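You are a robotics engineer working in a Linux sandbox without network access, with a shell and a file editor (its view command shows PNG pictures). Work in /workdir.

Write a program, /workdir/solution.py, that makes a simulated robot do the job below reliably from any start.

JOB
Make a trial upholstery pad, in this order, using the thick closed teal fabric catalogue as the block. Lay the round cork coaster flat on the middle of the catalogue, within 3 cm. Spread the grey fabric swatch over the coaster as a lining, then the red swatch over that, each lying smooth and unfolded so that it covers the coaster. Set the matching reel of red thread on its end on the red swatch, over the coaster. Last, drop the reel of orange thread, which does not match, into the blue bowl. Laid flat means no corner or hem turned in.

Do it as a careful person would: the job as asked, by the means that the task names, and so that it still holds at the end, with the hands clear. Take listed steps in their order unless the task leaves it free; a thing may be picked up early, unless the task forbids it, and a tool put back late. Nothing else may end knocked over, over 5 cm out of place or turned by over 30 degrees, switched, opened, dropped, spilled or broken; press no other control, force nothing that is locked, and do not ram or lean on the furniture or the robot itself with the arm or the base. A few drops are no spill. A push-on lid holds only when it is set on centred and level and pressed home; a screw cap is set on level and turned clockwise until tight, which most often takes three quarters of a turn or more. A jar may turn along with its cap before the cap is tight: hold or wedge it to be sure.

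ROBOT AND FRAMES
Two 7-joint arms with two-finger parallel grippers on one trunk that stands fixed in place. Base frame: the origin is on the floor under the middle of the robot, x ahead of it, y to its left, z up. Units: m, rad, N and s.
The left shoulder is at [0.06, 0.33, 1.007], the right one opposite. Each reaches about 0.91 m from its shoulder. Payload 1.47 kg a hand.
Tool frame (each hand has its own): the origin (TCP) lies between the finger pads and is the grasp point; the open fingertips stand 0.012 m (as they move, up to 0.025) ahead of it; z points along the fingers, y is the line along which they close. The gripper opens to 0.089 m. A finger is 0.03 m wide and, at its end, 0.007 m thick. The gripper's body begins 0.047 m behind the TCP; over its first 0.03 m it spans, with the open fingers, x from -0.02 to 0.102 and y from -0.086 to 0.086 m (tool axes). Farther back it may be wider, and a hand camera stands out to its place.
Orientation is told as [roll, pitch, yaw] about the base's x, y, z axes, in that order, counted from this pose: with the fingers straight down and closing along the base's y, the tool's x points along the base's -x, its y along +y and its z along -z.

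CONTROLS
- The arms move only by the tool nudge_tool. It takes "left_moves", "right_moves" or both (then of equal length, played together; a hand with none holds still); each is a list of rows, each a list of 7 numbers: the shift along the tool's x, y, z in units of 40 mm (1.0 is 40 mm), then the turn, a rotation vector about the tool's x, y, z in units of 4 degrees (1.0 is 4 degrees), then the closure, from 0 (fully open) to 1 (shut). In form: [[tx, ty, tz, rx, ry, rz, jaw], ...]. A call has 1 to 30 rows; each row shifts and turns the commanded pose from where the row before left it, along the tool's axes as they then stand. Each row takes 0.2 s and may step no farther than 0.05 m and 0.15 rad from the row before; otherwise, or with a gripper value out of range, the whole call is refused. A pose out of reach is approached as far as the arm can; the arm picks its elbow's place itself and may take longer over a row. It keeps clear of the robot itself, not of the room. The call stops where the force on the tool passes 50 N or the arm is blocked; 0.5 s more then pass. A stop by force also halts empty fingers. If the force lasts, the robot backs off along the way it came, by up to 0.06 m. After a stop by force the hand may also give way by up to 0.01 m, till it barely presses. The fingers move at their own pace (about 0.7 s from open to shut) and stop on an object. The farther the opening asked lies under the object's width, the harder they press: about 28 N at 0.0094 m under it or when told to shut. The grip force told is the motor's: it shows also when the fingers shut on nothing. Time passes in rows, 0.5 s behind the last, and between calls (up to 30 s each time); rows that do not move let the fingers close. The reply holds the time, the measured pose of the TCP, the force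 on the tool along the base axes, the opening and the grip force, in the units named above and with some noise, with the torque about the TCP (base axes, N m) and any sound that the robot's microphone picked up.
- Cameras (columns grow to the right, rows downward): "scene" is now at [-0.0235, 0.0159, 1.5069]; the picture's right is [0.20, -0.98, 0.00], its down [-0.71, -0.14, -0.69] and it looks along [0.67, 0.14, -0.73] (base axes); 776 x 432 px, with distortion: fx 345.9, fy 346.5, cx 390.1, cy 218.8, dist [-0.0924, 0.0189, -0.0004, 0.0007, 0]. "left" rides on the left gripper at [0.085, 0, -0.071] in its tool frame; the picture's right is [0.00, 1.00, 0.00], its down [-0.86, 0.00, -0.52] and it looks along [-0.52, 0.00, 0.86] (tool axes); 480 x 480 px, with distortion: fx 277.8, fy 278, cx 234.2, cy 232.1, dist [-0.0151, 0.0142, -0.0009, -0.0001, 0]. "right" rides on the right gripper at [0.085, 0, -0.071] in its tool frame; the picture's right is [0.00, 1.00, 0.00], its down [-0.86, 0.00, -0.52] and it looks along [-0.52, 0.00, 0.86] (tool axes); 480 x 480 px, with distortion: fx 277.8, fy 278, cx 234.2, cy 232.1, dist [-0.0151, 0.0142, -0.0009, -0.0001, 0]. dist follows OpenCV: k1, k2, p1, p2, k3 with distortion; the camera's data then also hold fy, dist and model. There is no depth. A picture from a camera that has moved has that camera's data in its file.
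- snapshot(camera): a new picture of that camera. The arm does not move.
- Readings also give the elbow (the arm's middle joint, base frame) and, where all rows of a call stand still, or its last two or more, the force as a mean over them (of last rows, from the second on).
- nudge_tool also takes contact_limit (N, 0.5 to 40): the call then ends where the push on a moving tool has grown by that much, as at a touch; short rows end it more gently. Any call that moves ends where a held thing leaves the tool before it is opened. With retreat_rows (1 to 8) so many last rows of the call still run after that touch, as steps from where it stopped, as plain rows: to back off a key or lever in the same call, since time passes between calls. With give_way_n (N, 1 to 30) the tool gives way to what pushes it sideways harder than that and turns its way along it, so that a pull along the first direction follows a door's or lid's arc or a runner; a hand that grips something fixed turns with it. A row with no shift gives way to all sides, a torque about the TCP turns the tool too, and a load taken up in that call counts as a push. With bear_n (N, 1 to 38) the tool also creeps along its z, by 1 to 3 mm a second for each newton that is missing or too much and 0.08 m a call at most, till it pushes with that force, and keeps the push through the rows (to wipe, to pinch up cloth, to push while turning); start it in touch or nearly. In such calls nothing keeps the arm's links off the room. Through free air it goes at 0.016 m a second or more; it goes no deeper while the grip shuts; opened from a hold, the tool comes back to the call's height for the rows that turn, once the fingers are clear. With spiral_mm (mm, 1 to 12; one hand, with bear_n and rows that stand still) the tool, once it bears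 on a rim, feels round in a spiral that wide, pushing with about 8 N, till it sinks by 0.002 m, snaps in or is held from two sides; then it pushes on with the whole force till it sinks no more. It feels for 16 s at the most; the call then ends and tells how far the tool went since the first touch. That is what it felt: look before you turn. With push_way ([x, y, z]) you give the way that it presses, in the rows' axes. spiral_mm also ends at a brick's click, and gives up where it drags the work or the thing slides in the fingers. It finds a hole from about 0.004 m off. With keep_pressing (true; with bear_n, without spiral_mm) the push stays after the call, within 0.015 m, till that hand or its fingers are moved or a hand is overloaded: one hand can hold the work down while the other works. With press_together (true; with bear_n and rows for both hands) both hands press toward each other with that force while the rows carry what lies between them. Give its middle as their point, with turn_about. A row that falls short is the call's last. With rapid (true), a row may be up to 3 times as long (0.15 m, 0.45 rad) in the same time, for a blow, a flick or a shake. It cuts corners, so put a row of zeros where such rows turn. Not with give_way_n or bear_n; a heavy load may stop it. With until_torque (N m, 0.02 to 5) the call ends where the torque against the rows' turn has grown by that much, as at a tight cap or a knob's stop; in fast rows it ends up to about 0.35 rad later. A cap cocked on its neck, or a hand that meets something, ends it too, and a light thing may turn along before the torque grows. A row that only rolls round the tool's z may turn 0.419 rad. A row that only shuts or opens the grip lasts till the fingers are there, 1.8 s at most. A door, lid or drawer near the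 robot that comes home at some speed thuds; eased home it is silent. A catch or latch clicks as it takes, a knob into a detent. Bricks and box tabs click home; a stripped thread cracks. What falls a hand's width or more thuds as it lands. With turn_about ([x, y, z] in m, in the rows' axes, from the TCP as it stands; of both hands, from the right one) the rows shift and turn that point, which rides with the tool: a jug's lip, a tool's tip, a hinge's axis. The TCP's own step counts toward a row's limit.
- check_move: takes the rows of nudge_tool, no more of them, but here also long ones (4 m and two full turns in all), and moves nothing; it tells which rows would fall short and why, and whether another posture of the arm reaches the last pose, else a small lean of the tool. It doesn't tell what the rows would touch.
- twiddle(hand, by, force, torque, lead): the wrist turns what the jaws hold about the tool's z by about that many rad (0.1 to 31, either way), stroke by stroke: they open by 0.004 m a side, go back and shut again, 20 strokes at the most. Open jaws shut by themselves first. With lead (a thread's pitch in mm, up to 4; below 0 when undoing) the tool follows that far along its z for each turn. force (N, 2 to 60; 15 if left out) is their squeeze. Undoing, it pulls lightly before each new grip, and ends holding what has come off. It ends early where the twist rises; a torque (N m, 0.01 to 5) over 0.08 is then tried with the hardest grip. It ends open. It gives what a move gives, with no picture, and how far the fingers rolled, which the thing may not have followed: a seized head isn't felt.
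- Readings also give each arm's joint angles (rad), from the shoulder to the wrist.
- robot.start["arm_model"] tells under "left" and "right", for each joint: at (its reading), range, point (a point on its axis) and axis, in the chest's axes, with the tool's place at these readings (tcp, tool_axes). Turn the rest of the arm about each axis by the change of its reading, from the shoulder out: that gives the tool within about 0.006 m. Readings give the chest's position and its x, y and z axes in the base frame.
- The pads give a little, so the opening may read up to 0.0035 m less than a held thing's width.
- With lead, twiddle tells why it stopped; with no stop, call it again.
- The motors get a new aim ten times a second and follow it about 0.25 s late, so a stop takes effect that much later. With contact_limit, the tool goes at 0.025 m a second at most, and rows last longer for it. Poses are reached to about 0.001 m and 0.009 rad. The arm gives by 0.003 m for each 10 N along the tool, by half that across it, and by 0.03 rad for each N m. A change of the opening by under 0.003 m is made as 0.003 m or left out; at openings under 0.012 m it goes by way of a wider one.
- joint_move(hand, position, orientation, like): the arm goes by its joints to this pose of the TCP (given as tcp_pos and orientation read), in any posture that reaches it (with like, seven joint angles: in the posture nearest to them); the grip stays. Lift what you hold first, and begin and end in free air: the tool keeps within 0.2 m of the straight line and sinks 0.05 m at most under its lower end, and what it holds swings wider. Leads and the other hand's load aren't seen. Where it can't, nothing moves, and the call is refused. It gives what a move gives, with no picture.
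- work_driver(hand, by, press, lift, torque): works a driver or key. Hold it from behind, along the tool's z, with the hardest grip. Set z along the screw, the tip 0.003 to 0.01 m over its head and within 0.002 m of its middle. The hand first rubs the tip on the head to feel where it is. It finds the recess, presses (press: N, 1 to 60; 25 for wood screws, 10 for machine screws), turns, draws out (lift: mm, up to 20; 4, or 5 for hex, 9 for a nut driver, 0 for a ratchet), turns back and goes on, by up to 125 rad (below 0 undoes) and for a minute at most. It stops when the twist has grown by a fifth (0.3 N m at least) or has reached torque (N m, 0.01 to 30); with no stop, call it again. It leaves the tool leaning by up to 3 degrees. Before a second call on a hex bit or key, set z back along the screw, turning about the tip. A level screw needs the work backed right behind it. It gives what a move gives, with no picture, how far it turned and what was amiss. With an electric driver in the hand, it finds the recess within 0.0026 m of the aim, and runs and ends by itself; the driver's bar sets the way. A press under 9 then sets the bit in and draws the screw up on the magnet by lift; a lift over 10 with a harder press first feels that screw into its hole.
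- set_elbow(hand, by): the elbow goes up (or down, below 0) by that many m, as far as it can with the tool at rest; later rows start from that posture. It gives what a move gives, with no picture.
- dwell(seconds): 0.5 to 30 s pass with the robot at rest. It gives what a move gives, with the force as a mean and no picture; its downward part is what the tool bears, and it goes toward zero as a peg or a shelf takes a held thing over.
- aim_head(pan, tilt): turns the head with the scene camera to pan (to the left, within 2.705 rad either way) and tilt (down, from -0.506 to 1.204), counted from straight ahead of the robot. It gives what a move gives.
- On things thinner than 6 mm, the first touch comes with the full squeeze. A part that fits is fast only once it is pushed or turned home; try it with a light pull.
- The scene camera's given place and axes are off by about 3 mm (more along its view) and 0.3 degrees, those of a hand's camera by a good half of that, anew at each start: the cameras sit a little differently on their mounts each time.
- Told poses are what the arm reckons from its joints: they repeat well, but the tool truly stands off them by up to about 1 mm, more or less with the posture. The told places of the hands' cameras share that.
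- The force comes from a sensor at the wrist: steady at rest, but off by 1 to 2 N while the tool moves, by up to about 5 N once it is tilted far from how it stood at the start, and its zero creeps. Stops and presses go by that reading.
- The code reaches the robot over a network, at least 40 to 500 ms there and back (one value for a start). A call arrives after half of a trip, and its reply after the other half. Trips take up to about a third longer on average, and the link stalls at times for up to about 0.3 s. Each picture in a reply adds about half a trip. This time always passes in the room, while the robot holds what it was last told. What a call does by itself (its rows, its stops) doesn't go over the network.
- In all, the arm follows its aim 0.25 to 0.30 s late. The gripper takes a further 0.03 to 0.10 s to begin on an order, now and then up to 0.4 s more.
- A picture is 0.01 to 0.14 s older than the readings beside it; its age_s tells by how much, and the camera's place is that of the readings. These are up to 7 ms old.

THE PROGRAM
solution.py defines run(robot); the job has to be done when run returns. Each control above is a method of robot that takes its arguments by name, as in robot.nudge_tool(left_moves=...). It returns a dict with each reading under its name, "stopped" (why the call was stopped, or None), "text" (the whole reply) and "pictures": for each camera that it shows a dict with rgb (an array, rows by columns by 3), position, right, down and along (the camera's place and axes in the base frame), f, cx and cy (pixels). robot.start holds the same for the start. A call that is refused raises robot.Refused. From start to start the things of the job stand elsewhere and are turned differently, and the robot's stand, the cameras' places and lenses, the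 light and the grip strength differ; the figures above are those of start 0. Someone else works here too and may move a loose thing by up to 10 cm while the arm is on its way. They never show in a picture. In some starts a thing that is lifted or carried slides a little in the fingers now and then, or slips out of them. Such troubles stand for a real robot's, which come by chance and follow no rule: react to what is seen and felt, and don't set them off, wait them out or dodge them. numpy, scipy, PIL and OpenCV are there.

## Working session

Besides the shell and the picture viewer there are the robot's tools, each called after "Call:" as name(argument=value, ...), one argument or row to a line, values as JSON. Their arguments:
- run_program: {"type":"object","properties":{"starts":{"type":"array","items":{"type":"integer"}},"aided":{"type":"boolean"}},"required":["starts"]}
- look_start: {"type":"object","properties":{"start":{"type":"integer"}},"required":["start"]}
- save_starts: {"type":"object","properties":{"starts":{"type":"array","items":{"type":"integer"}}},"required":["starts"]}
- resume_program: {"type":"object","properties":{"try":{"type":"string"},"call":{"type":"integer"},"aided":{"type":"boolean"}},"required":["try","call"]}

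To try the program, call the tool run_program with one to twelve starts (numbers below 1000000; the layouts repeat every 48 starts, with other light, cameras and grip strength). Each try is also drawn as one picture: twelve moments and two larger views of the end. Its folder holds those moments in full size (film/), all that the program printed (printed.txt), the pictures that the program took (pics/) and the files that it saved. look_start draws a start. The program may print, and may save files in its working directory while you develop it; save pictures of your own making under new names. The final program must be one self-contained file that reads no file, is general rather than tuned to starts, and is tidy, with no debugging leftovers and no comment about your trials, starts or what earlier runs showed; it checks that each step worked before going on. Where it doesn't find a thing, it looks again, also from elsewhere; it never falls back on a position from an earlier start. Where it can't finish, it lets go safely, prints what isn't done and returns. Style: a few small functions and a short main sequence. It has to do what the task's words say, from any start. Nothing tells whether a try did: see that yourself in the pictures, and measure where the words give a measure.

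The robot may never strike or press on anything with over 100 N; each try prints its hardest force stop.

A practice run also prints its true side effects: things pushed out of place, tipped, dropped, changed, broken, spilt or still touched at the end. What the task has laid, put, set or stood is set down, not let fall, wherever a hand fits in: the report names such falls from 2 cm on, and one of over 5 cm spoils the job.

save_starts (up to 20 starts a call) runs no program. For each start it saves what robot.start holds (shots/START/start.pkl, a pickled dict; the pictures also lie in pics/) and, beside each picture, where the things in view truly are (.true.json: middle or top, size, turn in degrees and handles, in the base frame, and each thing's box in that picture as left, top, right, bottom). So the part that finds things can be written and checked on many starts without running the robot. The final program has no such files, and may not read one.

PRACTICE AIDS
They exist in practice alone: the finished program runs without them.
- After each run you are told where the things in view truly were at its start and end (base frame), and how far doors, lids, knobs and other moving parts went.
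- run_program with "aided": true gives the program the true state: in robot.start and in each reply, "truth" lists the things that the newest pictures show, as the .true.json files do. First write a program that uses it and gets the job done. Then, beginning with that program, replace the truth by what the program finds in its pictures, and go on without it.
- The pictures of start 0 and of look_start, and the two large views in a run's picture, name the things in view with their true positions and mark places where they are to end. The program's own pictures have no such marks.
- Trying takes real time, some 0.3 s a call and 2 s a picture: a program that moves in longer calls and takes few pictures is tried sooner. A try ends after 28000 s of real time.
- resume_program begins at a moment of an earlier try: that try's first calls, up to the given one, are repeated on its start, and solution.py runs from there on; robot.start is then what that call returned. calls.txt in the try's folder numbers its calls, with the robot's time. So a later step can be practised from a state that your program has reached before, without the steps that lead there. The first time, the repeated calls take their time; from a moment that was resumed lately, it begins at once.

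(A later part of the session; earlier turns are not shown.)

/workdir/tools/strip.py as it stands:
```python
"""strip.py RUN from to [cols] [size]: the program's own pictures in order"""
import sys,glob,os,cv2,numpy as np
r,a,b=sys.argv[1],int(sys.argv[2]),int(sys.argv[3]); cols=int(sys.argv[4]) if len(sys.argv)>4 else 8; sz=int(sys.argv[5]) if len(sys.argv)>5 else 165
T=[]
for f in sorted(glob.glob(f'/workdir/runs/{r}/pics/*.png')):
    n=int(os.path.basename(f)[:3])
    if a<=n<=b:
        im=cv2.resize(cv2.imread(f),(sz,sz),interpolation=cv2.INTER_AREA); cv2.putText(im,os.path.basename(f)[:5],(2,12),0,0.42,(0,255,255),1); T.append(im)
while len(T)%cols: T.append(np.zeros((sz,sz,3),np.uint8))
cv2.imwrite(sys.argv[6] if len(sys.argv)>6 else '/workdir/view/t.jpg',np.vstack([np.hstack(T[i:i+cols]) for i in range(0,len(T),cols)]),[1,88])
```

Call:
run_program(
  starts=[348,349,350,351,352,353,354,355,356,357,358,359],
)

```text
start 348: the program ran to its end; ended at 340 s after 167 calls; force stops 0; side effects: none; picture: runs/100_start348/film.png
truly, at the start (base frame, m): coaster middle [0.621, 0.377, 0.753], turned 51.0 degrees; fabric catalogue middle [0.599, -0.044, 0.764], turned 3.0 degrees; fabric swatch middle [0.846, 0.039, 0.751], its own corners [[0.779, 0.103, 0.751], [0.783, -0.026, 0.751], [0.912, -0.024, 0.751], [0.908, 0.105, 0.751]], 100% lying open; coaster top [0.621, 0.377, 0.756], turned 51.0 degrees; fabric swatch middle [0.846, -0.121, 0.751], its own corners [[0.784, -0.053, 0.752], [0.778, -0.182, 0.751], [0.907, -0.189, 0.751], [0.913, -0.06, 0.751]], 100% lying open; thread spool middle [0.754, -0.273, 0.771], turned 8.0 degrees; thread spool middle [0.546, -0.295, 0.771], turned -83.0 degrees; slop bowl middle [0.575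, -0.595, 0.793], turned -74.0 degrees; fabric catalogue cover middle [0.599, -0.04, 0.776], turned to -0.0 degrees (shut 0.0, open 178.0)
truly, at the end (base frame, m): fabric catalogue middle [0.599, -0.044, 0.764], turned 3.0 degrees; fabric swatch middle [0.598, -0.048, 0.783], its own corners [[0.522, 0.004, 0.779], [0.549, -0.123, 0.779], [0.675, -0.097, 0.779], [0.645, 0.029, 0.779]], 100% lying open; coaster top [0.601, -0.049, 0.784], turned 70.0 degrees; fabric swatch middle [0.607, -0.052, 0.785], its own corners [[0.528, -0.005, 0.781], [0.562, -0.13, 0.78], [0.683, -0.101, 0.78], [0.653, 0.025, 0.78]], 100% lying open; thread spool middle [0.603, -0.048, 0.808], turned 32.0 degrees; thread spool middle [0.577, -0.597, 0.777], turned -108.0 degrees; slop bowl middle [0.575, -0.595, 0.793], turned -74.0 degrees
truly, parts that move: fabric catalogue cover turns from 0 (shut) to 178 (open) degrees: -0 at the start, -0 to -0 on the way, -0 at the end; sewing drawer slides from 0 (shut) to 320 (open) mm: 0 at the start, 0 to 0 on the way, 0 at the end; sticky lint roll turns from 0 (shut) to 360 (open) degrees: -0 at the start, -0 to -0 on the way, -0 at the end; dial turns from 0 (shut) to 355 (open) degrees: 0 at the start, 0 to 0 on the way, 0 at the end; linen drawer slides from 0 (shut) to 320 (open) mm: 0 at the start, 0 to 0 on the way, 0 at the end; iron heat dial turns from 0 (shut) to 270 (open) degrees: 0 at the start, 0 to 0 on the way, 0 at the end

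start 349: the program ran to its end; ended at 279 s after 158 calls; force stops 0; side effects: none; picture: runs/100_start349/film.png
truly, at the start (base frame, m): coaster middle [0.548, 0.523, 0.753], turned -77.0 degrees; fabric catalogue middle [0.472, 0.097, 0.764], turned 179.0 degrees; fabric swatch middle [0.746, 0.139, 0.751], its own corners [[0.679, 0.203, 0.751], [0.683, 0.074, 0.751], [0.812, 0.076, 0.751], [0.808, 0.205, 0.751]], 100% lying open; coaster top [0.548, 0.523, 0.756], turned -77.0 degrees; fabric swatch middle [0.746, -0.021, 0.751], its own corners [[0.684, 0.048, 0.752], [0.678, -0.082, 0.751], [0.807, -0.089, 0.751], [0.813, 0.041, 0.751]], 100% lying open; thread spool middle [0.642, -0.082, 0.771], turned -131.0 degrees; thread spool middle [0.499, -0.077, 0.771], turned 67.0 degrees; slop bowl middle [0.525, -0.514, 0.793], turned 54.0 degrees; fabric catalogue cover middle [0.472, 0.094, 0.776], turned to -0.0 degrees (shut 0.0, open 178.0); fabric swatch middle [0.746, 0.299, 0.751], its own corners [[0.686, 0.37, 0.751], [0.676, 0.241, 0.751], [0.805, 0.229, 0.751], [0.815, 0.358, 0.752]], 100% lying open; fabric swatch middle [0.746, 0.459, 0.751], its own corners [[0.678, 0.522, 0.751], [0.684, 0.393, 0.751], [0.813, 0.397, 0.751], [0.807, 0.526, 0.751]], 100% lying open
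truly, at the end (base frame, m): fabric catalogue middle [0.472, 0.098, 0.764], turned 179.0 degrees; fabric swatch middle [0.469, 0.096, 0.783], its own corners [[0.536, 0.158, 0.779], [0.408, 0.162, 0.779], [0.401, 0.036, 0.779], [0.53, 0.03, 0.779]], 100% lying open; coaster top [0.472, 0.097, 0.784], turned -59.0 degrees; fabric swatch middle [0.477, 0.097, 0.786], its own corners [[0.412, 0.037, 0.781], [0.541, 0.034, 0.78], [0.539, 0.163, 0.78], [0.41, 0.153, 0.781]], 99% lying open; thread spool middle [0.472, 0.095, 0.808], turned -93.0 degrees; thread spool middle [0.524, -0.511, 0.777], turned 7.0 degrees; slop bowl middle [0.525, -0.514, 0.793], turned 54.0 degrees
truly, parts that move: fabric catalogue cover turns from 0 (shut) to 178 (open) degrees: -0 at the start, -0 to -0 on the way, -0 at the end; sewing drawer slides from 0 (shut) to 320 (open) mm: 0 at the start, 0 to 0 on the way, 0 at the end; sticky lint roll turns from 0 (shut) to 360 (open) degrees: -0 at the start, -0 to -0 on the way, -0 at the end; dial turns from 0 (shut) to 355 (open) degrees: 0 at the start, 0 to 0 on the way, 0 at the end; linen drawer slides from 0 (shut) to 320 (open) mm: 0 at the start, 0 to 0 on the way, 0 at the end; iron heat dial turns from 0 (shut) to 270 (open) degrees: 0 at the start, 0 to 0 on the way, 0 at the end

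start 350: the program ran to its end; ended at 396 s after 201 calls; force stops 0; side effects: none; picture: runs/100_start350/film.png
truly, at the start (base frame, m): coaster middle [0.489, 0.301, 0.753], turned 132.0 degrees; fabric catalogue middle [0.497, 0.068, 0.764], turned 135.0 degrees; fabric swatch middle [0.746, 0.139, 0.751], its own corners [[0.679, 0.203, 0.751], [0.683, 0.074, 0.751], [0.812, 0.076, 0.751], [0.808, 0.205, 0.751]], 100% lying open; coaster top [0.489, 0.301, 0.756], turned 132.0 degrees; fabric swatch middle [0.746, -0.021, 0.751], its own corners [[0.684, 0.048, 0.752], [0.678, -0.082, 0.751], [0.807, -0.089, 0.751], [0.813, 0.041, 0.751]], 100% lying open; thread spool middle [0.451, -0.125, 0.771], turned 176.0 degrees; thread spool middle [0.441, -0.271, 0.771], turned -29.0 degrees; slop bowl middle [0.516, -0.535, 0.793], turned 156.0 degrees; fabric catalogue cover middle [0.495, 0.066, 0.776], turned to -0.0 degrees (shut 0.0, open 178.0)
truly, at the end (base frame, m): fabric catalogue middle [0.497, 0.068, 0.764], turned 135.0 degrees; fabric swatch middle [0.496, 0.074, 0.783], its own corners [[0.48, 0.164, 0.779], [0.409, 0.056, 0.779], [0.507, -0.015, 0.779], [0.584, 0.088, 0.779]], 100% lying open; coaster top [0.497, 0.07, 0.784], turned 152.0 degrees; fabric swatch middle [0.495, 0.074, 0.785], its own corners [[0.404, 0.067, 0.78], [0.502, -0.016, 0.78], [0.585, 0.082, 0.781], [0.484, 0.163, 0.781]], 100% lying open; thread spool middle [0.499, 0.07, 0.808], turned -167.0 degrees; thread spool middle [0.518, -0.535, 0.777], turned -71.0 degrees; slop bowl middle [0.516, -0.535, 0.793], turned 156.0 degrees
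truly, parts that move: fabric catalogue cover turns from 0 (shut) to 178 (open) degrees: -0 at the start, -0 to -0 on the way, -0 at the end; sewing drawer slides from 0 (shut) to 320 (open) mm: 0 at the start, 0 to 0 on the way, 0 at the end; sticky lint roll turns from 0 (shut) to 360 (open) degrees: -0 at the start, -0 to -0 on the way, -0 at the end; left light switch rocker turns from -7 (shut) to 7 (open) degrees: 7 at the start, 7 to 7 on the way, 7 at the end; right light switch rocker turns from -7 (shut) to 7 (open) degrees: 7 at the start, 7 to 7 on the way, 7 at the end; dial turns from 0 (shut) to 355 (open) degrees: 0 at the start, 0 to 0 on the way, 0 at the end; linen drawer slides from 0 (shut) to 320 (open) mm: 0 at the start, 0 to 0 on the way, 0 at the end; iron heat dial turns from 0 (shut) to 270 (open) degrees: 0 at the start, 0 to 0 on the way, 0 at the end

start 351: the program ran to its end; ended at 290 s after 148 calls; force stops 0; side effects: none; picture: runs/100_start351/film.png
truly, at the start (base frame, m): coaster middle [0.281, 0.565, 0.753], turned 134.0 degrees; fabric catalogue middle [0.472, 0.448, 0.764], turned -31.0 degrees; fabric swatch middle [0.535, 0.661, 0.751], its own corners [[0.443, 0.659, 0.751], [0.537, 0.57, 0.751], [0.627, 0.663, 0.751], [0.533, 0.752, 0.751]], 100% lying open; coaster top [0.281, 0.565, 0.756], turned 134.0 degrees; fabric swatch middle [0.648, 0.548, 0.751], its own corners [[0.556, 0.552, 0.752], [0.644, 0.457, 0.751], [0.74, 0.544, 0.751], [0.652, 0.639, 0.751]], 100% lying open; thread spool middle [0.378, 0.337, 0.771], turned 26.0 degrees; thread spool middle [0.578, 0.245, 0.771], turned -45.0 degrees; slop bowl middle [0.807, 0.107, 0.793], turned 170.0 degrees; fabric swatch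 middle [0.309, 0.888, 0.751], its own corners [[0.216, 0.884, 0.751], [0.312, 0.797, 0.751], [0.4, 0.891, 0.751], [0.305, 0.978, 0.751]], 100% lying open
truly, at the end (base frame, m): fabric catalogue middle [0.472, 0.448, 0.764], turned -31.0 degrees; fabric swatch middle [0.481, 0.451, 0.783], its own corners [[0.395, 0.419, 0.779], [0.513, 0.367, 0.779], [0.567, 0.481, 0.779], [0.45, 0.536, 0.779]], 100% lying open; coaster top [0.473, 0.453, 0.784], turned 147.0 degrees; fabric swatch middle [0.477, 0.45, 0.785], its own corners [[0.39, 0.42, 0.781], [0.508, 0.366, 0.781], [0.563, 0.478, 0.781], [0.447, 0.535, 0.781]], 100% lying open; thread spool middle [0.473, 0.456, 0.808], turned -14.0 degrees; thread spool middle [0.809, 0.108, 0.777], turned -51.0 degrees; slop bowl middle [0.807, 0.107, 0.793], turned 171.0 degrees
truly, parts that move: fabric catalogue cover turns from 0 (shut) to 178 (open) degrees: -0 at the start, -0 to -0 on the way, -0 at the end; sticky lint roll turns from 0 (shut) to 360 (open) degrees: -0 at the start, -0 to -0 on the way, -0 at the end; sewing drawer slides from 0 (shut) to 320 (open) mm: 0 at the start, 0 to 0 on the way, 0 at the end; dial turns from 0 (shut) to 355 (open) degrees: 0 at the start, 0 to 0 on the way, 0 at the end; linen drawer slides from 0 (shut) to 320 (open) mm: 0 at the start, 0 to 0 on the way, 0 at the end

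start 352: the program ran to its end; ended at 76 s after 47 calls; force stops 0; side effects: none; picture: runs/100_start352/film.png
truly, at the start (base frame, m): coaster middle [0.583, 0.29, 0.753], turned -127.0 degrees; fabric catalogue middle [0.519, -0.074, 0.764], turned -75.0 degrees; fabric swatch middle [0.796, 0.039, 0.751], its own corners [[0.729, 0.103, 0.751], [0.733, -0.026, 0.751], [0.862, -0.024, 0.751], [0.858, 0.105, 0.751]], 100% lying open; coaster top [0.583, 0.29, 0.756], turned -127.0 degrees; fabric swatch middle [0.796, -0.121, 0.751], its own corners [[0.734, -0.053, 0.752], [0.728, -0.182, 0.751], [0.857, -0.189, 0.751], [0.863, -0.06, 0.751]], 100% lying open; thread spool middle [0.599, -0.262, 0.771], turned -164.0 degrees; thread spool middle [0.482, -0.29, 0.771], turned -104.0 degrees; slop bowl middle [0.56, -0.465, 0.793], turned -39.0 degrees; fabric catalogue cover middle [0.522, -0.074, 0.776], turned to -0.0 degrees (shut 0.0, open 178.0)
truly, at the end (base frame, m): coaster middle [0.583, 0.29, 0.753], turned -127.0 degrees; fabric catalogue middle [0.519, -0.074, 0.764], turned -75.0 degrees; fabric swatch middle [0.796, 0.039, 0.751], its own corners [[0.729, 0.103, 0.751], [0.733, -0.026, 0.751], [0.862, -0.024, 0.751], [0.858, 0.105, 0.751]], 100% lying open; coaster top [0.583, 0.29, 0.756], turned -127.0 degrees; fabric swatch middle [0.796, -0.121, 0.751], its own corners [[0.734, -0.053, 0.752], [0.728, -0.182, 0.751], [0.857, -0.189, 0.751], [0.863, -0.06, 0.751]], 100% lying open; thread spool middle [0.599, -0.262, 0.771], turned -164.0 degrees; thread spool middle [0.482, -0.29, 0.771], turned -104.0 degrees; slop bowl middle [0.56, -0.465, 0.793], turned -39.0 degrees
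truly, parts that move: fabric catalogue cover turns from 0 (shut) to 178 (open) degrees: -0 at the start, -0 to -0 on the way, -0 at the end; sewing drawer slides from 0 (shut) to 320 (open) mm: 0 at the start, 0 to 0 on the way, 0 at the end; sticky lint roll turns from 0 (shut) to 360 (open) degrees: -0 at the start, -0 to -0 on the way, -0 at the end
Stopped: the table's edge cannot be made out. Not done: lay the coaster on the catalogue; spread the grey swatch; spread the red swatch; stand the red reel on the pad; drop the orange reel into the bowl.

start 353: the program ran to its end; ended at 315 s after 166 calls; force stops 0; side effects: none; picture: runs/100_start353/film.png
truly, at the start (base frame, m): coaster middle [0.631, 0.46, 0.753], turned -89.0 degrees; fabric catalogue middle [0.582, 0.278, 0.764], turned -3.0 degrees; fabric swatch middle [0.796, 0.139, 0.751], its own corners [[0.729, 0.203, 0.751], [0.733, 0.074, 0.751], [0.862, 0.076, 0.751], [0.858, 0.205, 0.751]], 100% lying open; coaster top [0.631, 0.46, 0.756], turned -89.0 degrees; fabric swatch middle [0.796, -0.021, 0.751], its own corners [[0.734, 0.047, 0.752], [0.728, -0.082, 0.751], [0.857, -0.089, 0.751], [0.863, 0.04, 0.751]], 100% lying open; thread spool middle [0.592, -0.128, 0.771], turned 96.0 degrees; thread spool middle [0.472, 0.014, 0.771], turned 7.0 degrees; slop bowl middle [0.602, -0.279, 0.793], turned -146.0 degrees; fabric catalogue cover middle [0.582, 0.282, 0.776], turned to -0.0 degrees (shut 0.0, open 178.0)
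truly, at the end (base frame, m): fabric catalogue middle [0.582, 0.278, 0.764], turned -3.0 degrees; fabric swatch middle [0.591, 0.271, 0.783], its own corners [[0.52, 0.33, 0.779], [0.534, 0.202, 0.779], [0.657, 0.211, 0.779], [0.649, 0.34, 0.779]], 100% lying open; coaster top [0.585, 0.276, 0.784], turned -62.0 degrees; fabric swatch middle [0.583, 0.28, 0.785], its own corners [[0.535, 0.356, 0.779], [0.508, 0.23, 0.779], [0.634, 0.205, 0.781], [0.654, 0.332, 0.78]], 100% lying open; thread spool middle [0.587, 0.276, 0.808], turned 145.0 degrees; thread spool middle [0.602, -0.279, 0.777], turned -4.0 degrees; slop bowl middle [0.602, -0.279, 0.793], turned -146.0 degrees
truly, parts that move: fabric catalogue cover turns from 0 (shut) to 178 (open) degrees: -0 at the start, -0 to -0 on the way, -0 at the end; sewing drawer slides from 0 (shut) to 320 (open) mm: 0 at the start, 0 to 0 on the way, 0 at the end; sticky lint roll turns from 0 (shut) to 360 (open) degrees: -0 at the start, -0 to -0 on the way, -0 at the end; dial turns from 0 (shut) to 355 (open) degrees: 0 at the start, 0 to 0 on the way, 0 at the end

start 354: the program ran to its end; ended at 327 s after 173 calls; force stops 0; side effects: none; picture: runs/100_start354/film.png
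truly, at the start (base frame, m): coaster middle [0.56, 0.315, 0.753], turned -57.0 degrees; fabric catalogue middle [0.587, -0.09, 0.764], turned 13.0 degrees; fabric swatch middle [0.796, 0.039, 0.751], its own corners [[0.729, 0.103, 0.751], [0.733, -0.026, 0.751], [0.862, -0.024, 0.751], [0.858, 0.105, 0.751]], 100% lying open; coaster top [0.56, 0.315, 0.756], turned -57.0 degrees; fabric swatch middle [0.796, -0.121, 0.751], its own corners [[0.734, -0.053, 0.752], [0.728, -0.182, 0.751], [0.857, -0.189, 0.751], [0.863, -0.06, 0.751]], 100% lying open; thread spool middle [0.693, -0.319, 0.771], turned -123.0 degrees; thread spool middle [0.612, -0.234, 0.771], turned -36.0 degrees; slop bowl middle [0.553, -0.359, 0.793], turned -11.0 degrees; fabric catalogue cover middle [0.587, -0.086, 0.776], turned to -0.0 degrees (shut 0.0, open 178.0); spare sofa leg middle [0.8, -0.31, 0.879], turned -86.0 degrees
truly, at the end (base frame, m): fabric catalogue middle [0.587, -0.09, 0.764], turned 13.0 degrees; fabric swatch middle [0.586, -0.095, 0.783], its own corners [[0.628, -0.013, 0.779], [0.506, -0.054, 0.779], [0.542, -0.173, 0.779], [0.666, -0.136, 0.779]], 100% lying open; coaster top [0.592, -0.09, 0.784], turned -25.0 degrees; fabric swatch middle [0.592, -0.094, 0.785], its own corners [[0.511, -0.051, 0.781], [0.552, -0.173, 0.78], [0.671, -0.137, 0.78], [0.634, -0.014, 0.78]], 100% lying open; thread spool middle [0.59, -0.092, 0.808], turned -57.0 degrees; thread spool middle [0.554, -0.358, 0.777], turned 5.0 degrees; slop bowl middle [0.553, -0.359, 0.793], turned -11.0 degrees
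truly, parts that move: fabric catalogue cover turns from 0 (shut) to 178 (open) degrees: -0 at the start, -0 to -0 on the way, -0 at the end; sewing drawer slides from 0 (shut) to 320 (open) mm: 0 at the start, 0 to 0 on the way, 0 at the end; sticky lint roll turns from 0 (shut) to 360 (open) degrees: -0 at the start, -0 to -0 on the way, -0 at the end; dial turns from 0 (shut) to 355 (open) degrees: 0 at the start, 0 to 0 on the way, 0 at the end

start 355: the program ran to its end; ended at 303 s after 164 calls; force stops 0; side effects: none; picture: runs/100_start355/film.png
truly, at the start (base frame, m): coaster middle [0.541, 0.187, 0.753], turned -146.0 degrees; fabric catalogue middle [0.621, -0.177, 0.764], turned 16.0 degrees; fabric swatch middle [0.846, 0.039, 0.751], its own corners [[0.779, 0.103, 0.751], [0.783, -0.026, 0.751], [0.912, -0.024, 0.751], [0.908, 0.105, 0.751]], 100% lying open; coaster top [0.541, 0.187, 0.756], turned -146.0 degrees; fabric swatch middle [0.846, -0.121, 0.751], its own corners [[0.784, -0.053, 0.752], [0.778, -0.182, 0.751], [0.907, -0.189, 0.751], [0.913, -0.06, 0.751]], 100% lying open; thread spool middle [0.518, -0.411, 0.771], turned -176.0 degrees; thread spool middle [0.673, -0.493, 0.771], turned 96.0 degrees; slop bowl middle [0.615, -0.636, 0.793], turned 82.0 degrees; fabric catalogue cover middle [0.62, -0.173, 0.776], turned to -0.0 degrees (shut 0.0, open 178.0)
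truly, at the end (base frame, m): fabric catalogue middle [0.621, -0.177, 0.764], turned 16.0 degrees; fabric swatch middle [0.622, -0.184, 0.783], its own corners [[0.671, -0.108, 0.779], [0.545, -0.136, 0.779], [0.575, -0.262, 0.779], [0.699, -0.227, 0.779]], 100% lying open; coaster top [0.623, -0.179, 0.784], turned -116.0 degrees; fabric swatch middle [0.624, -0.182, 0.786], its own corners [[0.538, -0.15, 0.78], [0.594, -0.267, 0.78], [0.708, -0.215, 0.779], [0.656, -0.099, 0.779]], 100% lying open; thread spool middle [0.622, -0.18, 0.808], turned -153.0 degrees; thread spool middle [0.616, -0.638, 0.777], turned 123.0 degrees; slop bowl middle [0.615, -0.636, 0.793], turned 82.0 degrees
truly, parts that move: fabric catalogue cover turns from 0 (shut) to 178 (open) degrees: -0 at the start, -0 to -0 on the way, -0 at the end; sewing drawer slides from 0 (shut) to 320 (open) mm: 0 at the start, 0 to 0 on the way, 0 at the end; sticky lint roll turns from 0 (shut) to 360 (open) degrees: -0 at the start, -0 to -0 on the way, -0 at the end; dial turns from 0 (shut) to 355 (open) degrees: 0 at the start, 0 to 0 on the way, 0 at the end; linen drawer slides from 0 (shut) to 320 (open) mm: 0 at the start, 0 to 0 on the way, 0 at the end; iron heat dial turns from 0 (shut) to 270 (open) degrees: 0 at the start, 0 to 0 on the way, 0 at the end

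start 356: the program ran to its end; ended at 345 s after 185 calls; force stops 0; side effects: none; picture: runs/100_start356/film.png
truly, at the start (base frame, m): coaster middle [0.648, 0.324, 0.753], turned 96.0 degrees; fabric catalogue middle [0.536, 0.103, 0.764], turned 91.0 degrees; fabric swatch middle [0.796, 0.089, 0.751], its own corners [[0.729, 0.153, 0.751], [0.733, 0.024, 0.751], [0.862, 0.026, 0.751], [0.858, 0.155, 0.751]], 100% lying open; coaster top [0.648, 0.324, 0.756], turned 96.0 degrees; fabric swatch middle [0.796, -0.071, 0.751], its own corners [[0.734, -0.003, 0.752], [0.728, -0.132, 0.751], [0.857, -0.139, 0.751], [0.863, -0.01, 0.751]], 100% lying open; thread spool middle [0.541, -0.263, 0.771], turned -71.0 degrees; thread spool middle [0.7, -0.251, 0.771], turned -23.0 degrees; slop bowl middle [0.523, -0.559, 0.793], turned -40.0 degrees; fabric catalogue cover middle [0.532, 0.103, 0.776], turned to -0.0 degrees (shut 0.0, open 178.0); spare sofa leg middle [0.8, -0.26, 0.879], turned -86.0 degrees
truly, at the end (base frame, m): fabric catalogue middle [0.536, 0.103, 0.764], turned 91.0 degrees; fabric swatch middle [0.534, 0.101, 0.783], its own corners [[0.593, 0.172, 0.779], [0.465, 0.158, 0.779], [0.475, 0.033, 0.779], [0.604, 0.044, 0.779]], 100% lying open; coaster top [0.538, 0.102, 0.784], turned 119.0 degrees; fabric swatch middle [0.542, 0.101, 0.785], its own corners [[0.495, 0.023, 0.779], [0.62, 0.056, 0.779], [0.588, 0.18, 0.78], [0.464, 0.144, 0.78]], 100% lying open; thread spool middle [0.541, 0.103, 0.808], turned -39.0 degrees; thread spool middle [0.524, -0.56, 0.777], turned -50.0 degrees; slop bowl middle [0.523, -0.559, 0.793], turned -40.0 degrees
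truly, parts that move: fabric catalogue cover turns from 0 (shut) to 178 (open) degrees: -0 at the start, -0 to -0 on the way, -0 at the end; sewing drawer slides from 0 (shut) to 320 (open) mm: 0 at the start, 0 to 0 on the way, 0 at the end; sticky lint roll turns from 0 (shut) to 360 (open) degrees: -0 at the start, -0 to -0 on the way, -0 at the end; dial turns from 0 (shut) to 355 (open) degrees: 0 at the start, 0 to 0 on the way, 0 at the end; linen drawer slides from 0 (shut) to 320 (open) mm: 0 at the start, 0 to 0 on the way, 0 at the end; iron heat dial turns from 0 (shut) to 270 (open) degrees: 0 at the start, 0 to 0 on the way, 0 at the end

start 357: the program ran to its end; ended at 353 s after 197 calls; force stops 0; side effects: none; picture: runs/100_start357/film.png
truly, at the start (base frame, m): coaster middle [0.563, 0.353, 0.753], turned 30.0 degrees; fabric catalogue middle [0.532, -0.018, 0.764], turned 63.0 degrees; fabric swatch middle [0.796, 0.089, 0.751], its own corners [[0.729, 0.153, 0.751], [0.733, 0.024, 0.751], [0.862, 0.026, 0.751], [0.858, 0.155, 0.751]], 100% lying open; coaster top [0.563, 0.353, 0.756], turned 30.0 degrees; fabric swatch middle [0.796, -0.071, 0.751], its own corners [[0.734, -0.003, 0.752], [0.728, -0.132, 0.751], [0.857, -0.139, 0.751], [0.863, -0.01, 0.751]], 100% lying open; thread spool middle [0.48, -0.23, 0.771], turned -48.0 degrees; thread spool middle [0.696, -0.206, 0.771], turned 35.0 degrees; slop bowl middle [0.616, -0.333, 0.793], turned -178.0 degrees; fabric catalogue cover middle [0.529, -0.016, 0.776], turned to -0.0 degrees (shut 0.0, open 178.0)
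truly, at the end (base frame, m): fabric catalogue middle [0.532, -0.018, 0.764], turned 63.0 degrees; fabric swatch middle [0.534, -0.023, 0.783], its own corners [[0.492, 0.057, 0.779], [0.457, -0.067, 0.779], [0.579, -0.102, 0.779], [0.608, 0.024, 0.779]], 100% lying open; coaster top [0.537, -0.017, 0.784], turned 52.0 degrees; fabric swatch middle [0.534, -0.016, 0.786], its own corners [[0.449, -0.048, 0.779], [0.568, -0.099, 0.781], [0.617, 0.02, 0.779], [0.496, 0.064, 0.779]], 100% lying open; thread spool middle [0.534, -0.019, 0.808], turned -29.0 degrees; thread spool middle [0.615, -0.334, 0.777], turned 78.0 degrees; slop bowl middle [0.616, -0.333, 0.793], turned -178.0 degrees
truly, parts that move: fabric catalogue cover turns from 0 (shut) to 178 (open) degrees: -0 at the start, -0 to -0 on the way, -0 at the end; sewing drawer slides from 0 (shut) to 320 (open) mm: 0 at the start, 0 to 0 on the way, 0 at the end; sticky lint roll turns from 0 (shut) to 360 (open) degrees: -0 at the start, -0 to -0 on the way, -0 at the end; dial turns from 0 (shut) to 355 (open) degrees: 0 at the start, 0 to 0 on the way, 0 at the end

start 358: the program ran to its end; ended at 366 s after 177 calls; force stops 0; side effects: none; picture: runs/100_start358/film.png
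truly, at the start (base frame, m): coaster middle [0.474, 0.394, 0.753], turned 37.0 degrees; fabric catalogue middle [0.5, 0.151, 0.764], turned 89.0 degrees; fabric swatch middle [0.746, 0.139, 0.751], its own corners [[0.679, 0.203, 0.751], [0.683, 0.074, 0.751], [0.812, 0.076, 0.751], [0.808, 0.205, 0.751]], 100% lying open; coaster top [0.474, 0.394, 0.756], turned 37.0 degrees; fabric swatch middle [0.746, -0.021, 0.751], its own corners [[0.684, 0.048, 0.752], [0.678, -0.082, 0.751], [0.807, -0.089, 0.751], [0.813, 0.041, 0.751]], 100% lying open; thread spool middle [0.643, -0.175, 0.771], turned -97.0 degrees; thread spool middle [0.447, -0.105, 0.771], turned 73.0 degrees; slop bowl middle [0.508, -0.493, 0.793], turned -26.0 degrees; fabric catalogue cover middle [0.497, 0.151, 0.776], turned to -0.0 degrees (shut 0.0, open 178.0)
truly, at the end (base frame, m): fabric catalogue middle [0.501, 0.151, 0.764], turned 89.0 degrees; fabric swatch middle [0.503, 0.143, 0.783], its own corners [[0.432, 0.201, 0.779], [0.447, 0.073, 0.779], [0.572, 0.085, 0.779], [0.56, 0.213, 0.779]], 100% lying open; coaster top [0.501, 0.151, 0.784], turned 55.0 degrees; fabric swatch middle [0.509, 0.145, 0.785], its own corners [[0.439, 0.204, 0.782], [0.454, 0.076, 0.781], [0.575, 0.084, 0.78], [0.567, 0.213, 0.779]], 100% lying open; thread spool middle [0.503, 0.147, 0.808], turned -70.0 degrees; thread spool middle [0.508, -0.494, 0.777], turned 26.0 degrees; slop bowl middle [0.508, -0.493, 0.793], turned -25.0 degrees
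truly, parts that move: fabric catalogue cover turns from 0 (shut) to 178 (open) degrees: -0 at the start, -0 to -0 on the way, -0 at the end; sewing drawer slides from 0 (shut) to 320 (open) mm: 0 at the start, 0 to 0 on the way, 0 at the end; sticky lint roll turns from 0 (shut) to 360 (open) degrees: -0 at the start, -0 to -0 on the way, -0 at the end; dial turns from 0 (shut) to 355 (open) degrees: 0 at the start, 0 to 0 on the way, 0 at the end; linen drawer slides from 0 (shut) to 320 (open) mm: 0 at the start, 0 to 0 on the way, 0 at the end; iron heat dial turns from 0 (shut) to 270 (open) degrees: 0 at the start, 0 to 0 on the way, 0 at the end

start 359: the program ran to its end; ended at 305 s after 162 calls; force stops 0; side effects: none; picture: runs/100_start359/film.png
truly, at the start (base frame, m): coaster middle [0.56, 0.466, 0.753], turned -94.0 degrees; fabric catalogue middle [0.556, 0.046, 0.764], turned -124.0 degrees; fabric swatch middle [0.796, 0.089, 0.751], its own corners [[0.729, 0.153, 0.751], [0.733, 0.024, 0.751], [0.862, 0.026, 0.751], [0.858, 0.155, 0.751]], 100% lying open; coaster top [0.56, 0.466, 0.756], turned -94.0 degrees; fabric swatch middle [0.796, -0.071, 0.751], its own corners [[0.734, -0.003, 0.752], [0.728, -0.132, 0.751], [0.857, -0.139, 0.751], [0.863, -0.01, 0.751]], 100% lying open; thread spool middle [0.688, -0.27, 0.771], turned 18.0 degrees; thread spool middle [0.7, -0.137, 0.771], turned -11.0 degrees; slop bowl middle [0.525, -0.366, 0.793], turned -39.0 degrees; fabric catalogue cover middle [0.559, 0.044, 0.776], turned to -0.0 degrees (shut 0.0, open 178.0)
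truly, at the end (base frame, m): fabric catalogue middle [0.556, 0.046, 0.764], turned -124.0 degrees; fabric swatch middle [0.56, 0.048, 0.783], its own corners [[0.525, 0.133, 0.779], [0.478, 0.013, 0.779], [0.592, -0.036, 0.779], [0.643, 0.083, 0.779]], 100% lying open; coaster top [0.558, 0.045, 0.784], turned -64.0 degrees; fabric swatch middle [0.552, 0.049, 0.785], its own corners [[0.462, 0.036, 0.779], [0.567, -0.038, 0.779], [0.642, 0.064, 0.78], [0.535, 0.137, 0.78]], 100% lying open; thread spool middle [0.558, 0.043, 0.808], turned 64.0 degrees; thread spool middle [0.529, -0.368, 0.777], turned -32.0 degrees; slop bowl middle [0.525, -0.366, 0.793], turned -39.0 degrees
truly, parts that move: fabric catalogue cover turns from 0 (shut) to 178 (open) degrees: -0 at the start, -0 to -0 on the way, -0 at the end; sewing drawer slides from 0 (shut) to 320 (open) mm: 0 at the start, 0 to 0 on the way, 0 at the end; sticky lint roll turns from 0 (shut) to 360 (open) degrees: -0 at the start, -0 to -0 on the way, -0 at the end; dial turns from 0 (shut) to 355 (open) degrees: 0 at the start, 0 to 0 on the way, 0 at the end; linen drawer slides from 0 (shut) to 320 (open) mm: 0 at the start, 0 to 0 on the way, 0 at the end
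```

```bash
cd /workdir && ls runs/100_start352/pics/*.png | wc -l && python3 tools/strip.py 100_start352 0 100 5 260
```

```text
20
```

View /workdir/view/t.jpg

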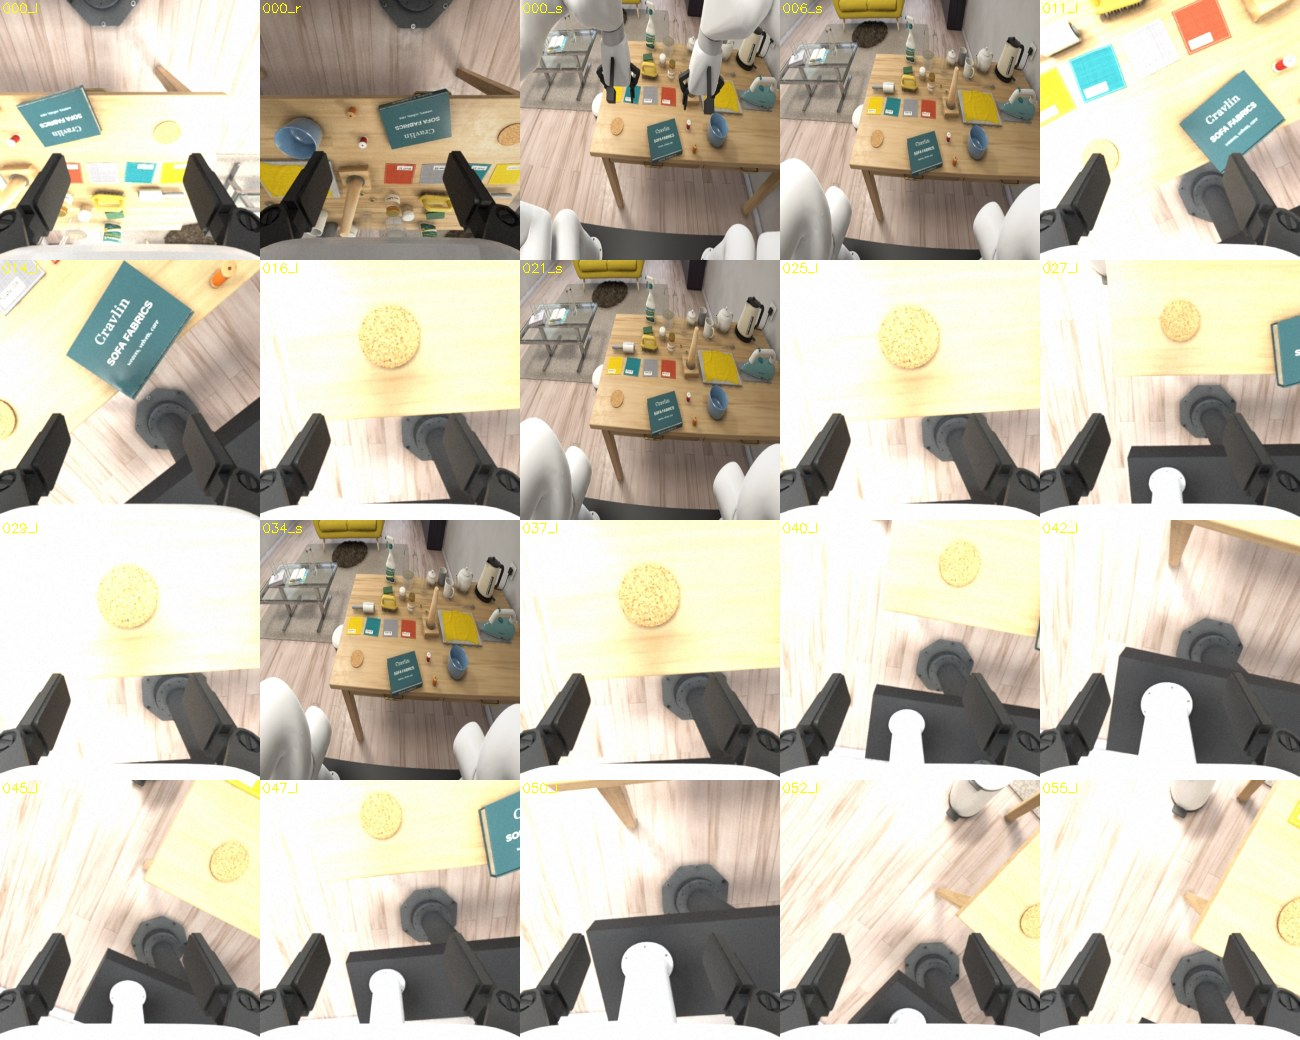

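```bash
cd /workdir && sed -n 420,760p solution.py
```

```text
    """The two arms at the table, and where each thing was last seen."""

    def __init__(self, robot):
        self.robot = robot
        self.arms = self.left, self.right = Arm(robot, "left"), Arm(robot, "right")
        self.ahead = robot.start["head pan, tilt"][0]
        self.middle = at_height(0.7 * heading(self.ahead), TABLE)
        self.seen, self.first_seen = {}, {}
        self.latest_view = None
        self.parked = set()
        self.misses, self.snags, self.creases = [], [], []
        self.by_tip = False
        self.coaster_offset = np.zeros(3)

    def park(self, arm):
        if arm not in self.parked:
            arm.rise()
            arm.swing_round(self.ahead + arm.sign * rad(70))
            self.parked.add(arm)

    def bring(self, arm, target):
        """Have this arm alone over the table."""
        self.park(self.right if arm is self.left else self.left)
        if arm in self.parked or abs(arm.elbow_roll) > 0.6 or abs(arm.axes[2, 1]) > 0.5:
            if arm not in self.parked:
                arm.rise()
            arm.swing_round(arm.outward(target))
            self.parked.discard(arm)

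    def nearest_arm(self, point):
        return min(self.arms, key=lambda arm: gap(point, arm.shoulder))

    def outside(self, thing, points):
        """How far points lie outside a thing's outline, seen from above."""
        at, turn, _ = self.seen[thing.name]
        along, across = (points - at) @ heading(turn), (points - at) @ heading(turn + np.pi / 2)
        return thing.patches[0].outline(along, across)

    def over(self, thing, point, margin=0.0):
        return thing.name in self.seen and self.outside(thing, point) < margin

    def inland(self, point):
        """How far a point lies behind the table's near edge, once that is known."""
        edge = self.seen.get(TABLE_CORNER.name)
        return (point - edge.at) @ heading(edge.turn) if edge else np.inf

    def ground(self, point):
        """The place on the table or the catalogue that lies under a point."""
        return at_height(point, TABLE + BOOK_H * self.over(CATALOGUE, point))

    def footing(self, point):
        """The same, but on top of the finished pad where that is in the way."""
        return self.ground(point) + (COASTER_H + 0.002) * UP * self.over(COASTER, point, 0.012)

    def clearance(self, points, ignore=()):
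        """The least distance of the points from the things that stand on the table."""
        things = [t for t in (CATALOGUE, BOWL, RED_REEL, ORANGE_REEL) if t.name in self.seen and t not in ignore]
        return min((np.maximum(self.outside(t, points), points[:, 2] - self.seen[t.name].at[2] - t.height).min()
                    for t in things), default=1.0)

    def merit(self, arm, poses, opening, ignore=()):
        """Zero for poses that are well in range, natural and clear of everything; less otherwise."""
        points = np.vstack([pos + outline_of_hand(opening) @ axes.T for pos, axes in poses])
        twist = max(abs(arm.twist(*pose)) for pose in poses)
        slack = min(arm.slack(*pose) for pose in poses)
        return (min(slack - 0.03, 0) + 4 * min(slack, 0) + 3 * min(self.clearance(points, ignore) - 0.015, 0)
                - 0.005 * twist - 0.1 * max(twist - rad(100), 0))

    def note(self, view, thing, near, reach):
        """Find a thing in a view, on whatever it rests, and remember it."""
        reel = thing.name.endswith("reel")
        found = view.find(thing._replace(least_score=thing.least_score / 2), near, reach, self.ahead)
        if found:
            rest = self.footing(found.at) if reel else self.ground(found.at)
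            found = view.find(thing, found.at if thing in (CATALOGUE, BOWL) else rest, 0.04, self.ahead)
        in_reach = found and 0.2 < gap(found.at, self.nearest_arm(found.at).shoulder) < (0.86 if reel else 0.95)
        if in_reach and self.inland(found.at) > -0.03:
            self.seen[thing.name] = found
            return found
        return thing.toppled and self.note(view, thing.toppled, near, reach)

    def expect(self, thing, place):
        """Remember where to look for a thing that has been handled."""
        self.seen[thing.name] = Sighting(self.ground(place), self.ahead, 0.0)

    def wood(self, picture, opening=None):
        """The table's colour in a wide picture of it."""
        return View(picture, np.zeros(3), opening).commonest_colour(self.middle)

    def view(self, arm, target, height):
        self.bring(arm, target)
        if arm.wood is None:
            arm.move(arm.view_pose(self.middle, 0.42))
            arm.wood = self.wood(arm.picture(), arm.width)
        arm.move(arm.view_pose(target, height))
        self.latest_view = arm.view()
        return self.latest_view

    def survey(self, things):
        """Look over the whole table with the head. Returns the things that were not found."""
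        for arm in self.arms:
            self.park(arm)
        self.robot.aim_head(pan=self.ahead, tilt=0.85)
        picture = self.robot.snapshot(camera="scene")["pictures"]["scene"]
        view = View(picture, self.wood(picture))
        return [thing for thing in things if not self.note(view, thing, self.middle - 0.1 * heading(self.ahead), 0.7)]

    def scan(self, things):
        """Look for things with the hands' cameras, place by place. Returns those still missing."""
        for across, along in (0.3, 0.55), (0.2, 0.75), (0.0, 0.5), (-0.1, 0.75), (-0.3, 0.5), (-0.5, 0.6):
            if things:
                spot = at_height(along * heading(self.ahead) + across * heading(self.ahead + np.pi / 2), TABLE)
                view = self.view(self.nearest_arm(spot), spot, 0.42)
                things = [thing for thing in things if not self.note(view, thing, spot, 0.4)]
        return things

    def search(self, thing):
        if self.survey([thing]) and self.scan([thing]):
            raise Trouble(f"the {thing.name} is not to be found within reach")

    def where(self, thing):
        if thing.name not in self.seen:
            self.search(thing)
        return self.seen[thing.name].at

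    def locate(self, thing, arm, least_score=None):
        """A fresh sighting from right above the thing. If the head is misled twice, the hands' cameras search.

        With least_score a poorer match will do, but only near where the thing is expected."""
        expected = thing._replace(least_score=least_score or thing.least_score)
        for attempt in range(6):
            last = self.where(thing)
            found = self.note(self.view(arm, last, 0.21 + thing.height + thing.size / 2), expected, last, 0.2)
            if found and gap(found.at, last) < 0.04:
                self.first_seen.setdefault(thing.name, found)
                return found
            if not found:
                del self.seen[thing.name]
                if attempt % 2:
                    self.scan([thing])
        raise Trouble(f"the {thing.name} cannot be made out")

    def glance(self, thing, arm):
        """Look past the fingers from close by. Returns how far the thing has been moved since it was last seen."""
        last = self.seen[thing.name]
        half_hidden = thing._replace(turns=min(thing.turns, 60), least_score=min(thing.least_score, 0.5))
        found = arm.view(unseen=0.5).find(half_hidden, last.at, 0.13, last.turn)
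        if not found or gap(found.at, last.at) < 0.015:
            return np.zeros(3)
        self.seen[thing.name] = found
        return found.at - last.at

    def pad(self, arm):
        """The middle of the coaster's top, once it lies on the catalogue."""
        self.expect(COASTER, self.locate(CATALOGUE, arm).at + self.coaster_offset)
        return self.where(COASTER) + COASTER_H * UP

    def free_hands(self, thing):
        """After a setback: set down whatever is still held, rise clear and note where the thing was left."""
        for arm in set(self.arms) - self.parked:
            self.expect(thing, arm.pos)
            with suppress(Setback):
                if arm.opening < 0.001 < arm.width:
                    arm.touch_down(arm.pos[2] - TABLE)
            with suppress(Setback):
                arm.let_go()


# ---------------------------------------------------------------- the coaster

PUSH_OPENING = 0.06
SCOOP_SLOPE = rad(38)


def find_table_corner(bench, arm):
    """The table's near left corner, from a wide look that a closer one bears out."""
    ahead, left = heading(bench.ahead), heading(bench.ahead + np.pi / 2)
    on_table = np.array([at_height(bench.locate(COASTER, arm).at, TABLE), bench.where(CATALOGUE)])
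    for aside in (0.12, 0.25, 0.0, 0.4):
        spot = on_table[0] - 0.1 * ahead + aside * left
        wide = bench.view(arm, spot, 0.42).find(TABLE_CORNER, spot, 0.3, bench.ahead)
        if wide and ((on_table - wide.at) @ heading(wide.turn + np.pi / 2) < 0).all():
            inside = wide.at + 0.1 * heading(wide.turn) - 0.05 * heading(wide.turn + np.pi / 2)
            close = bench.view(arm, inside, 0.3).find(TABLE_CORNER, wide.at, 0.1, bench.ahead)
            if close and close.score > 0.65 and gap(close.at, wide.at) < 0.03:
                return close
    raise Trouble("the table's edge cannot be made out")


def push_poses(arm, start, end):
    """Where the hand begins and ends to slide the coaster, cradled between the open fingertips."""
    way = heading(bearing(end - start))
    axes = aim(arm.outward(start) + wrap(bearing(way) - arm.outward(start), np.pi))
    behind = np.sqrt(COASTER_R ** 2 - PUSH_OPENING ** 2 / 4) + 0.015
    return [tips_at(place - behind * way, axes, PUSH_OPENING) for place in (start - 0.01 * way, end)]


def push_coaster(arm, start, end):
    """Feel for the surface behind the coaster, see that it still lies there, and slide it along by its rim."""
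    (first, axes), (last, _) = push_poses(arm, start, end)
    way = heading(bearing(end - start))
    arm.move((first + 0.07 * UP, axes, PUSH_OPENING), (first + 0.04 * UP, axes))
    touched = arm.touch_down(0.044, force=3.0)
    level = arm.pos[2] + 0.001 if touched else first[2] + 0.0025
    if level > first[2] + 0.005:
        raise Setback("the fingers came down on something")
    arm.move(*[(at_height(first + ahead * way, level), axes) for ahead in (0.0, 0.01)], step=0.008)
    view = arm.view()
    by_fingertips = [start + COASTER_H * UP - 0.028 * way + aside * axes[:, 1] for aside in (-0.02, 0.02)]
    if min(view.share("cork", spot, 0.008) for spot in by_fingertips) < 0.5:
        raise Setback("the coaster has been moved")
    arm.move((at_height(last, level), axes), step=0.008)
    arm.shift(-0.005 * way)
    arm.shift(0.1 * UP)


def drag_coaster(arm, start, way):
    """Draw the coaster some way along by fingertips on its top, where there is no room behind it."""
    pos, axes = tips_at(at_height(start - 0.01 * way, TABLE + BOOK_H + 0.015), aim(arm.outward(start)), 0.02)
    arm.move((pos + 0.04 * UP, axes, 0.02), (pos, axes))
    if arm.touch_down(BOOK_H + 0.012):
        arm.bear_down(7.0, (arm.pos + 0.075 * way, axes))
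    arm.shift(0.1 * UP)


def slide_towards_edge(bench, arm, start, edge):
    """Push the coaster out over the left edge, or else get it clear of what is in the way. Returns its new place."""
    ahead, left = heading(edge.turn), heading(edge.turn + np.pi / 2)
    spots = [edge.at + along * ahead - 0.02 * left for along in np.arange(0.06, 0.2, 0.01)]

    def merit(end):
        squeeze = min(bench.clearance(np.linspace(start, end, 12)) - COASTER_R - 0.003, 0)
        return 10 * squeeze + bench.merit(arm, push_poses(arm, start, end), PUSH_OPENING) - 0.1 * gap(end, spots[2])

    end = max(spots, key=merit)
    if merit(end) > -0.04:
        push_coaster(arm, start, end)
    else:
        end = max((start + 0.03 * heading(angle) for angle in AZIMUTHS),
                  key=lambda place: bench.clearance(place[None]) - 0.7 * gap(place, spots[2]))
        drag_coaster(arm, start, heading(bearing(end - start)))
    return end


def scoop_pose(centre, azimuth, tilt, opening, drop=0.0):
    """The pose in which the lower finger bears the rim of a coaster that is tilted about its far edge."""
    way = heading(azimuth)
    rim = centre + COASTER_R * way + 2 * COASTER_R * (np.sin(tilt) * UP - np.cos(tilt) * way) - drop * UP
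    axes = aim(azimuth, np.pi / 2 - SCOOP_SLOPE, np.pi / 2)
    upper_side = axes[:, 1] * np.sign(axes[2, 1])
    return rim + upper_side * opening / 2 - axes[:, 2] * (tip_ahead(opening) - 0.02), axes, opening


def scoop_coaster(arm, centre, azimuth):
    """Get a finger under the overhanging rim, tilt the coaster up and shut on it."""
    under, axes, opening = scoop_pose(centre, azimuth, 0, 0.05, drop=0.006)
    outside = under - 0.045 * heading(azimuth)
    arm.swing(outside + 0.12 * UP, axes)
    arm.move((outside, axes, opening), step=0.02)
    arm.move((under, axes), step=0.005, contact_limit=4)
    arm.move(*[scoop_pose(centre, azimuth, tilt, opening) for tilt in np.linspace(0, SCOOP_SLOPE, 5)], step=0.006)
    arm.move(*[scoop_pose(centre, azimuth, SCOOP_SLOPE, width) for width in np.linspace(opening, COASTER_H, 9)[1:]])
    arm.grip(0)
    return arm.holds(COASTER_H)


def set_coaster_down(arm, centre, azimuth):
    """Rest the far edge, open, lower the near rim on the lower finger and draw it out."""
    arm.move(scoop_pose(centre, azimuth, SCOOP_SLOPE, COASTER_H, drop=-0.001)[:2], step=0.004, contact_limit=2)
    arm.move(*[scoop_pose(centre, azimuth, SCOOP_SLOPE, width) for width in np.linspace(0.015, 0.055, 5)],
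             *[scoop_pose(centre, azimuth, tilt, 0.055) for tilt in rad([30, 24, 18, 13])], step=0.006)
    arm.shift(-0.03 * heading(azimuth), step=0.004)


def carry_coaster(bench, arm, centre, edge):
    inward = edge.turn - np.pi / 2
    if scoop_coaster(arm, centre, inward + rad(10)):
        azimuth = inward + rad(35)
        goal = bench.ground(bench.where(CATALOGUE)) - 0.006 * heading(azimuth)
        lifted = arm.pos + (BOOK_H + 0.015) * UP + 0.04 * heading(inward)
        arm.move((lifted, arm.axes), scoop_pose(goal, azimuth, SCOOP_SLOPE, COASTER_H, drop=-0.015)[:2], step=0.015)
        moved = bench.glance(CATALOGUE, arm)
        arm.shift(moved, step=0.015)
        set_coaster_down(arm, goal + moved, azimuth)
        bench.expect(COASTER, goal + moved)
    else:
        arm.move((arm.pos - 0.04 * heading(inward), arm.axes, 0.05), step=0.01)
    arm.shift(0.14 * UP)
    arm.grip(OPEN)


def lay_coaster(bench, coaster):
    """Slide the coaster out over the table's edge, where it can be gripped, and lay it on the catalogue."""
    arm = bench.left
    book = bench.locate(CATALOGUE, arm).at
    if TABLE_CORNER.name not in bench.seen:
        bench.seen[TABLE_CORNER.name] = find_table_corner(bench, arm)
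    edge = bench.seen[TABLE_CORNER.name]
    place = bench.locate(coaster, arm).at
    if gap(place, book) < 0.015:
        bench.coaster_offset = at_height(place - book, 0)
        return True
    if (edge.at - place) @ heading(edge.turn + np.pi / 2) < 0.026:
        carry_coaster(bench, arm, place, edge)
    elif place[2] > TABLE:
        push_coaster(arm, place, bench.ground(book))
        bench.expect(coaster, book)
    else:
        bench.expect(coaster, slide_towards_edge(bench, arm, place, edge))
    return False


# ---------------------------------------------------------------- the swatches

PINCH_OPENING = 0.027
PINCH_OFFSET = 0.04                 # from the swatch's middle towards one hem
PINCH_LEAN = rad(35)
PINCH_FORCE = 8.0
SPRING_BACK = 0.006                 # the opening pleat pushes the swatch back by this much
# The fingertips' way when draping: along the pull from the goal's middle, and above it.
DRAPE = [(-0.1, 0.15), (-0.1, 0.115), (-0.08, 0.09), (-0.04, 0.075), (-0.0125, 0.065),
         (0.014, 0.047), (0.03, 0.023), (0.037, 0.006)]
CELL = 0.002                        # of the grid on which a swatch's cloth is mapped

# A hand at the hem that lies along way from the middle, leaning by side quarter turns from that way.
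# Towards a corner it holds farther out by extra, and the swatch hangs lower.
Pinch = namedtuple("Pinch", "arm side middle way extra", defaults=[0.0])


def pinch_spot(pinch, along=PINCH_OFFSET):
    return pinch.middle + (along + pinch.extra) * heading(pinch.way)


def pinch_pose(pinch, along=PINCH_OFFSET, above=0.0):
    axes = aim(pinch.way - pinch.side * np.pi / 2, PINCH_LEAN)
    return tips_at(pinch_spot(pinch, along) + above * (1 + 10 * max(pinch.extra, 0)) * UP, axes, 0.0)


def find_hem(view, thing, near, way):
    """Where a swatch's middle would be, told only by the hem that lies along way from it."""
    half = thing.patches[0]._replace(outline=lambda x, y: np.where(x > 0.015, SQUARE(x, y), np.inf))
```

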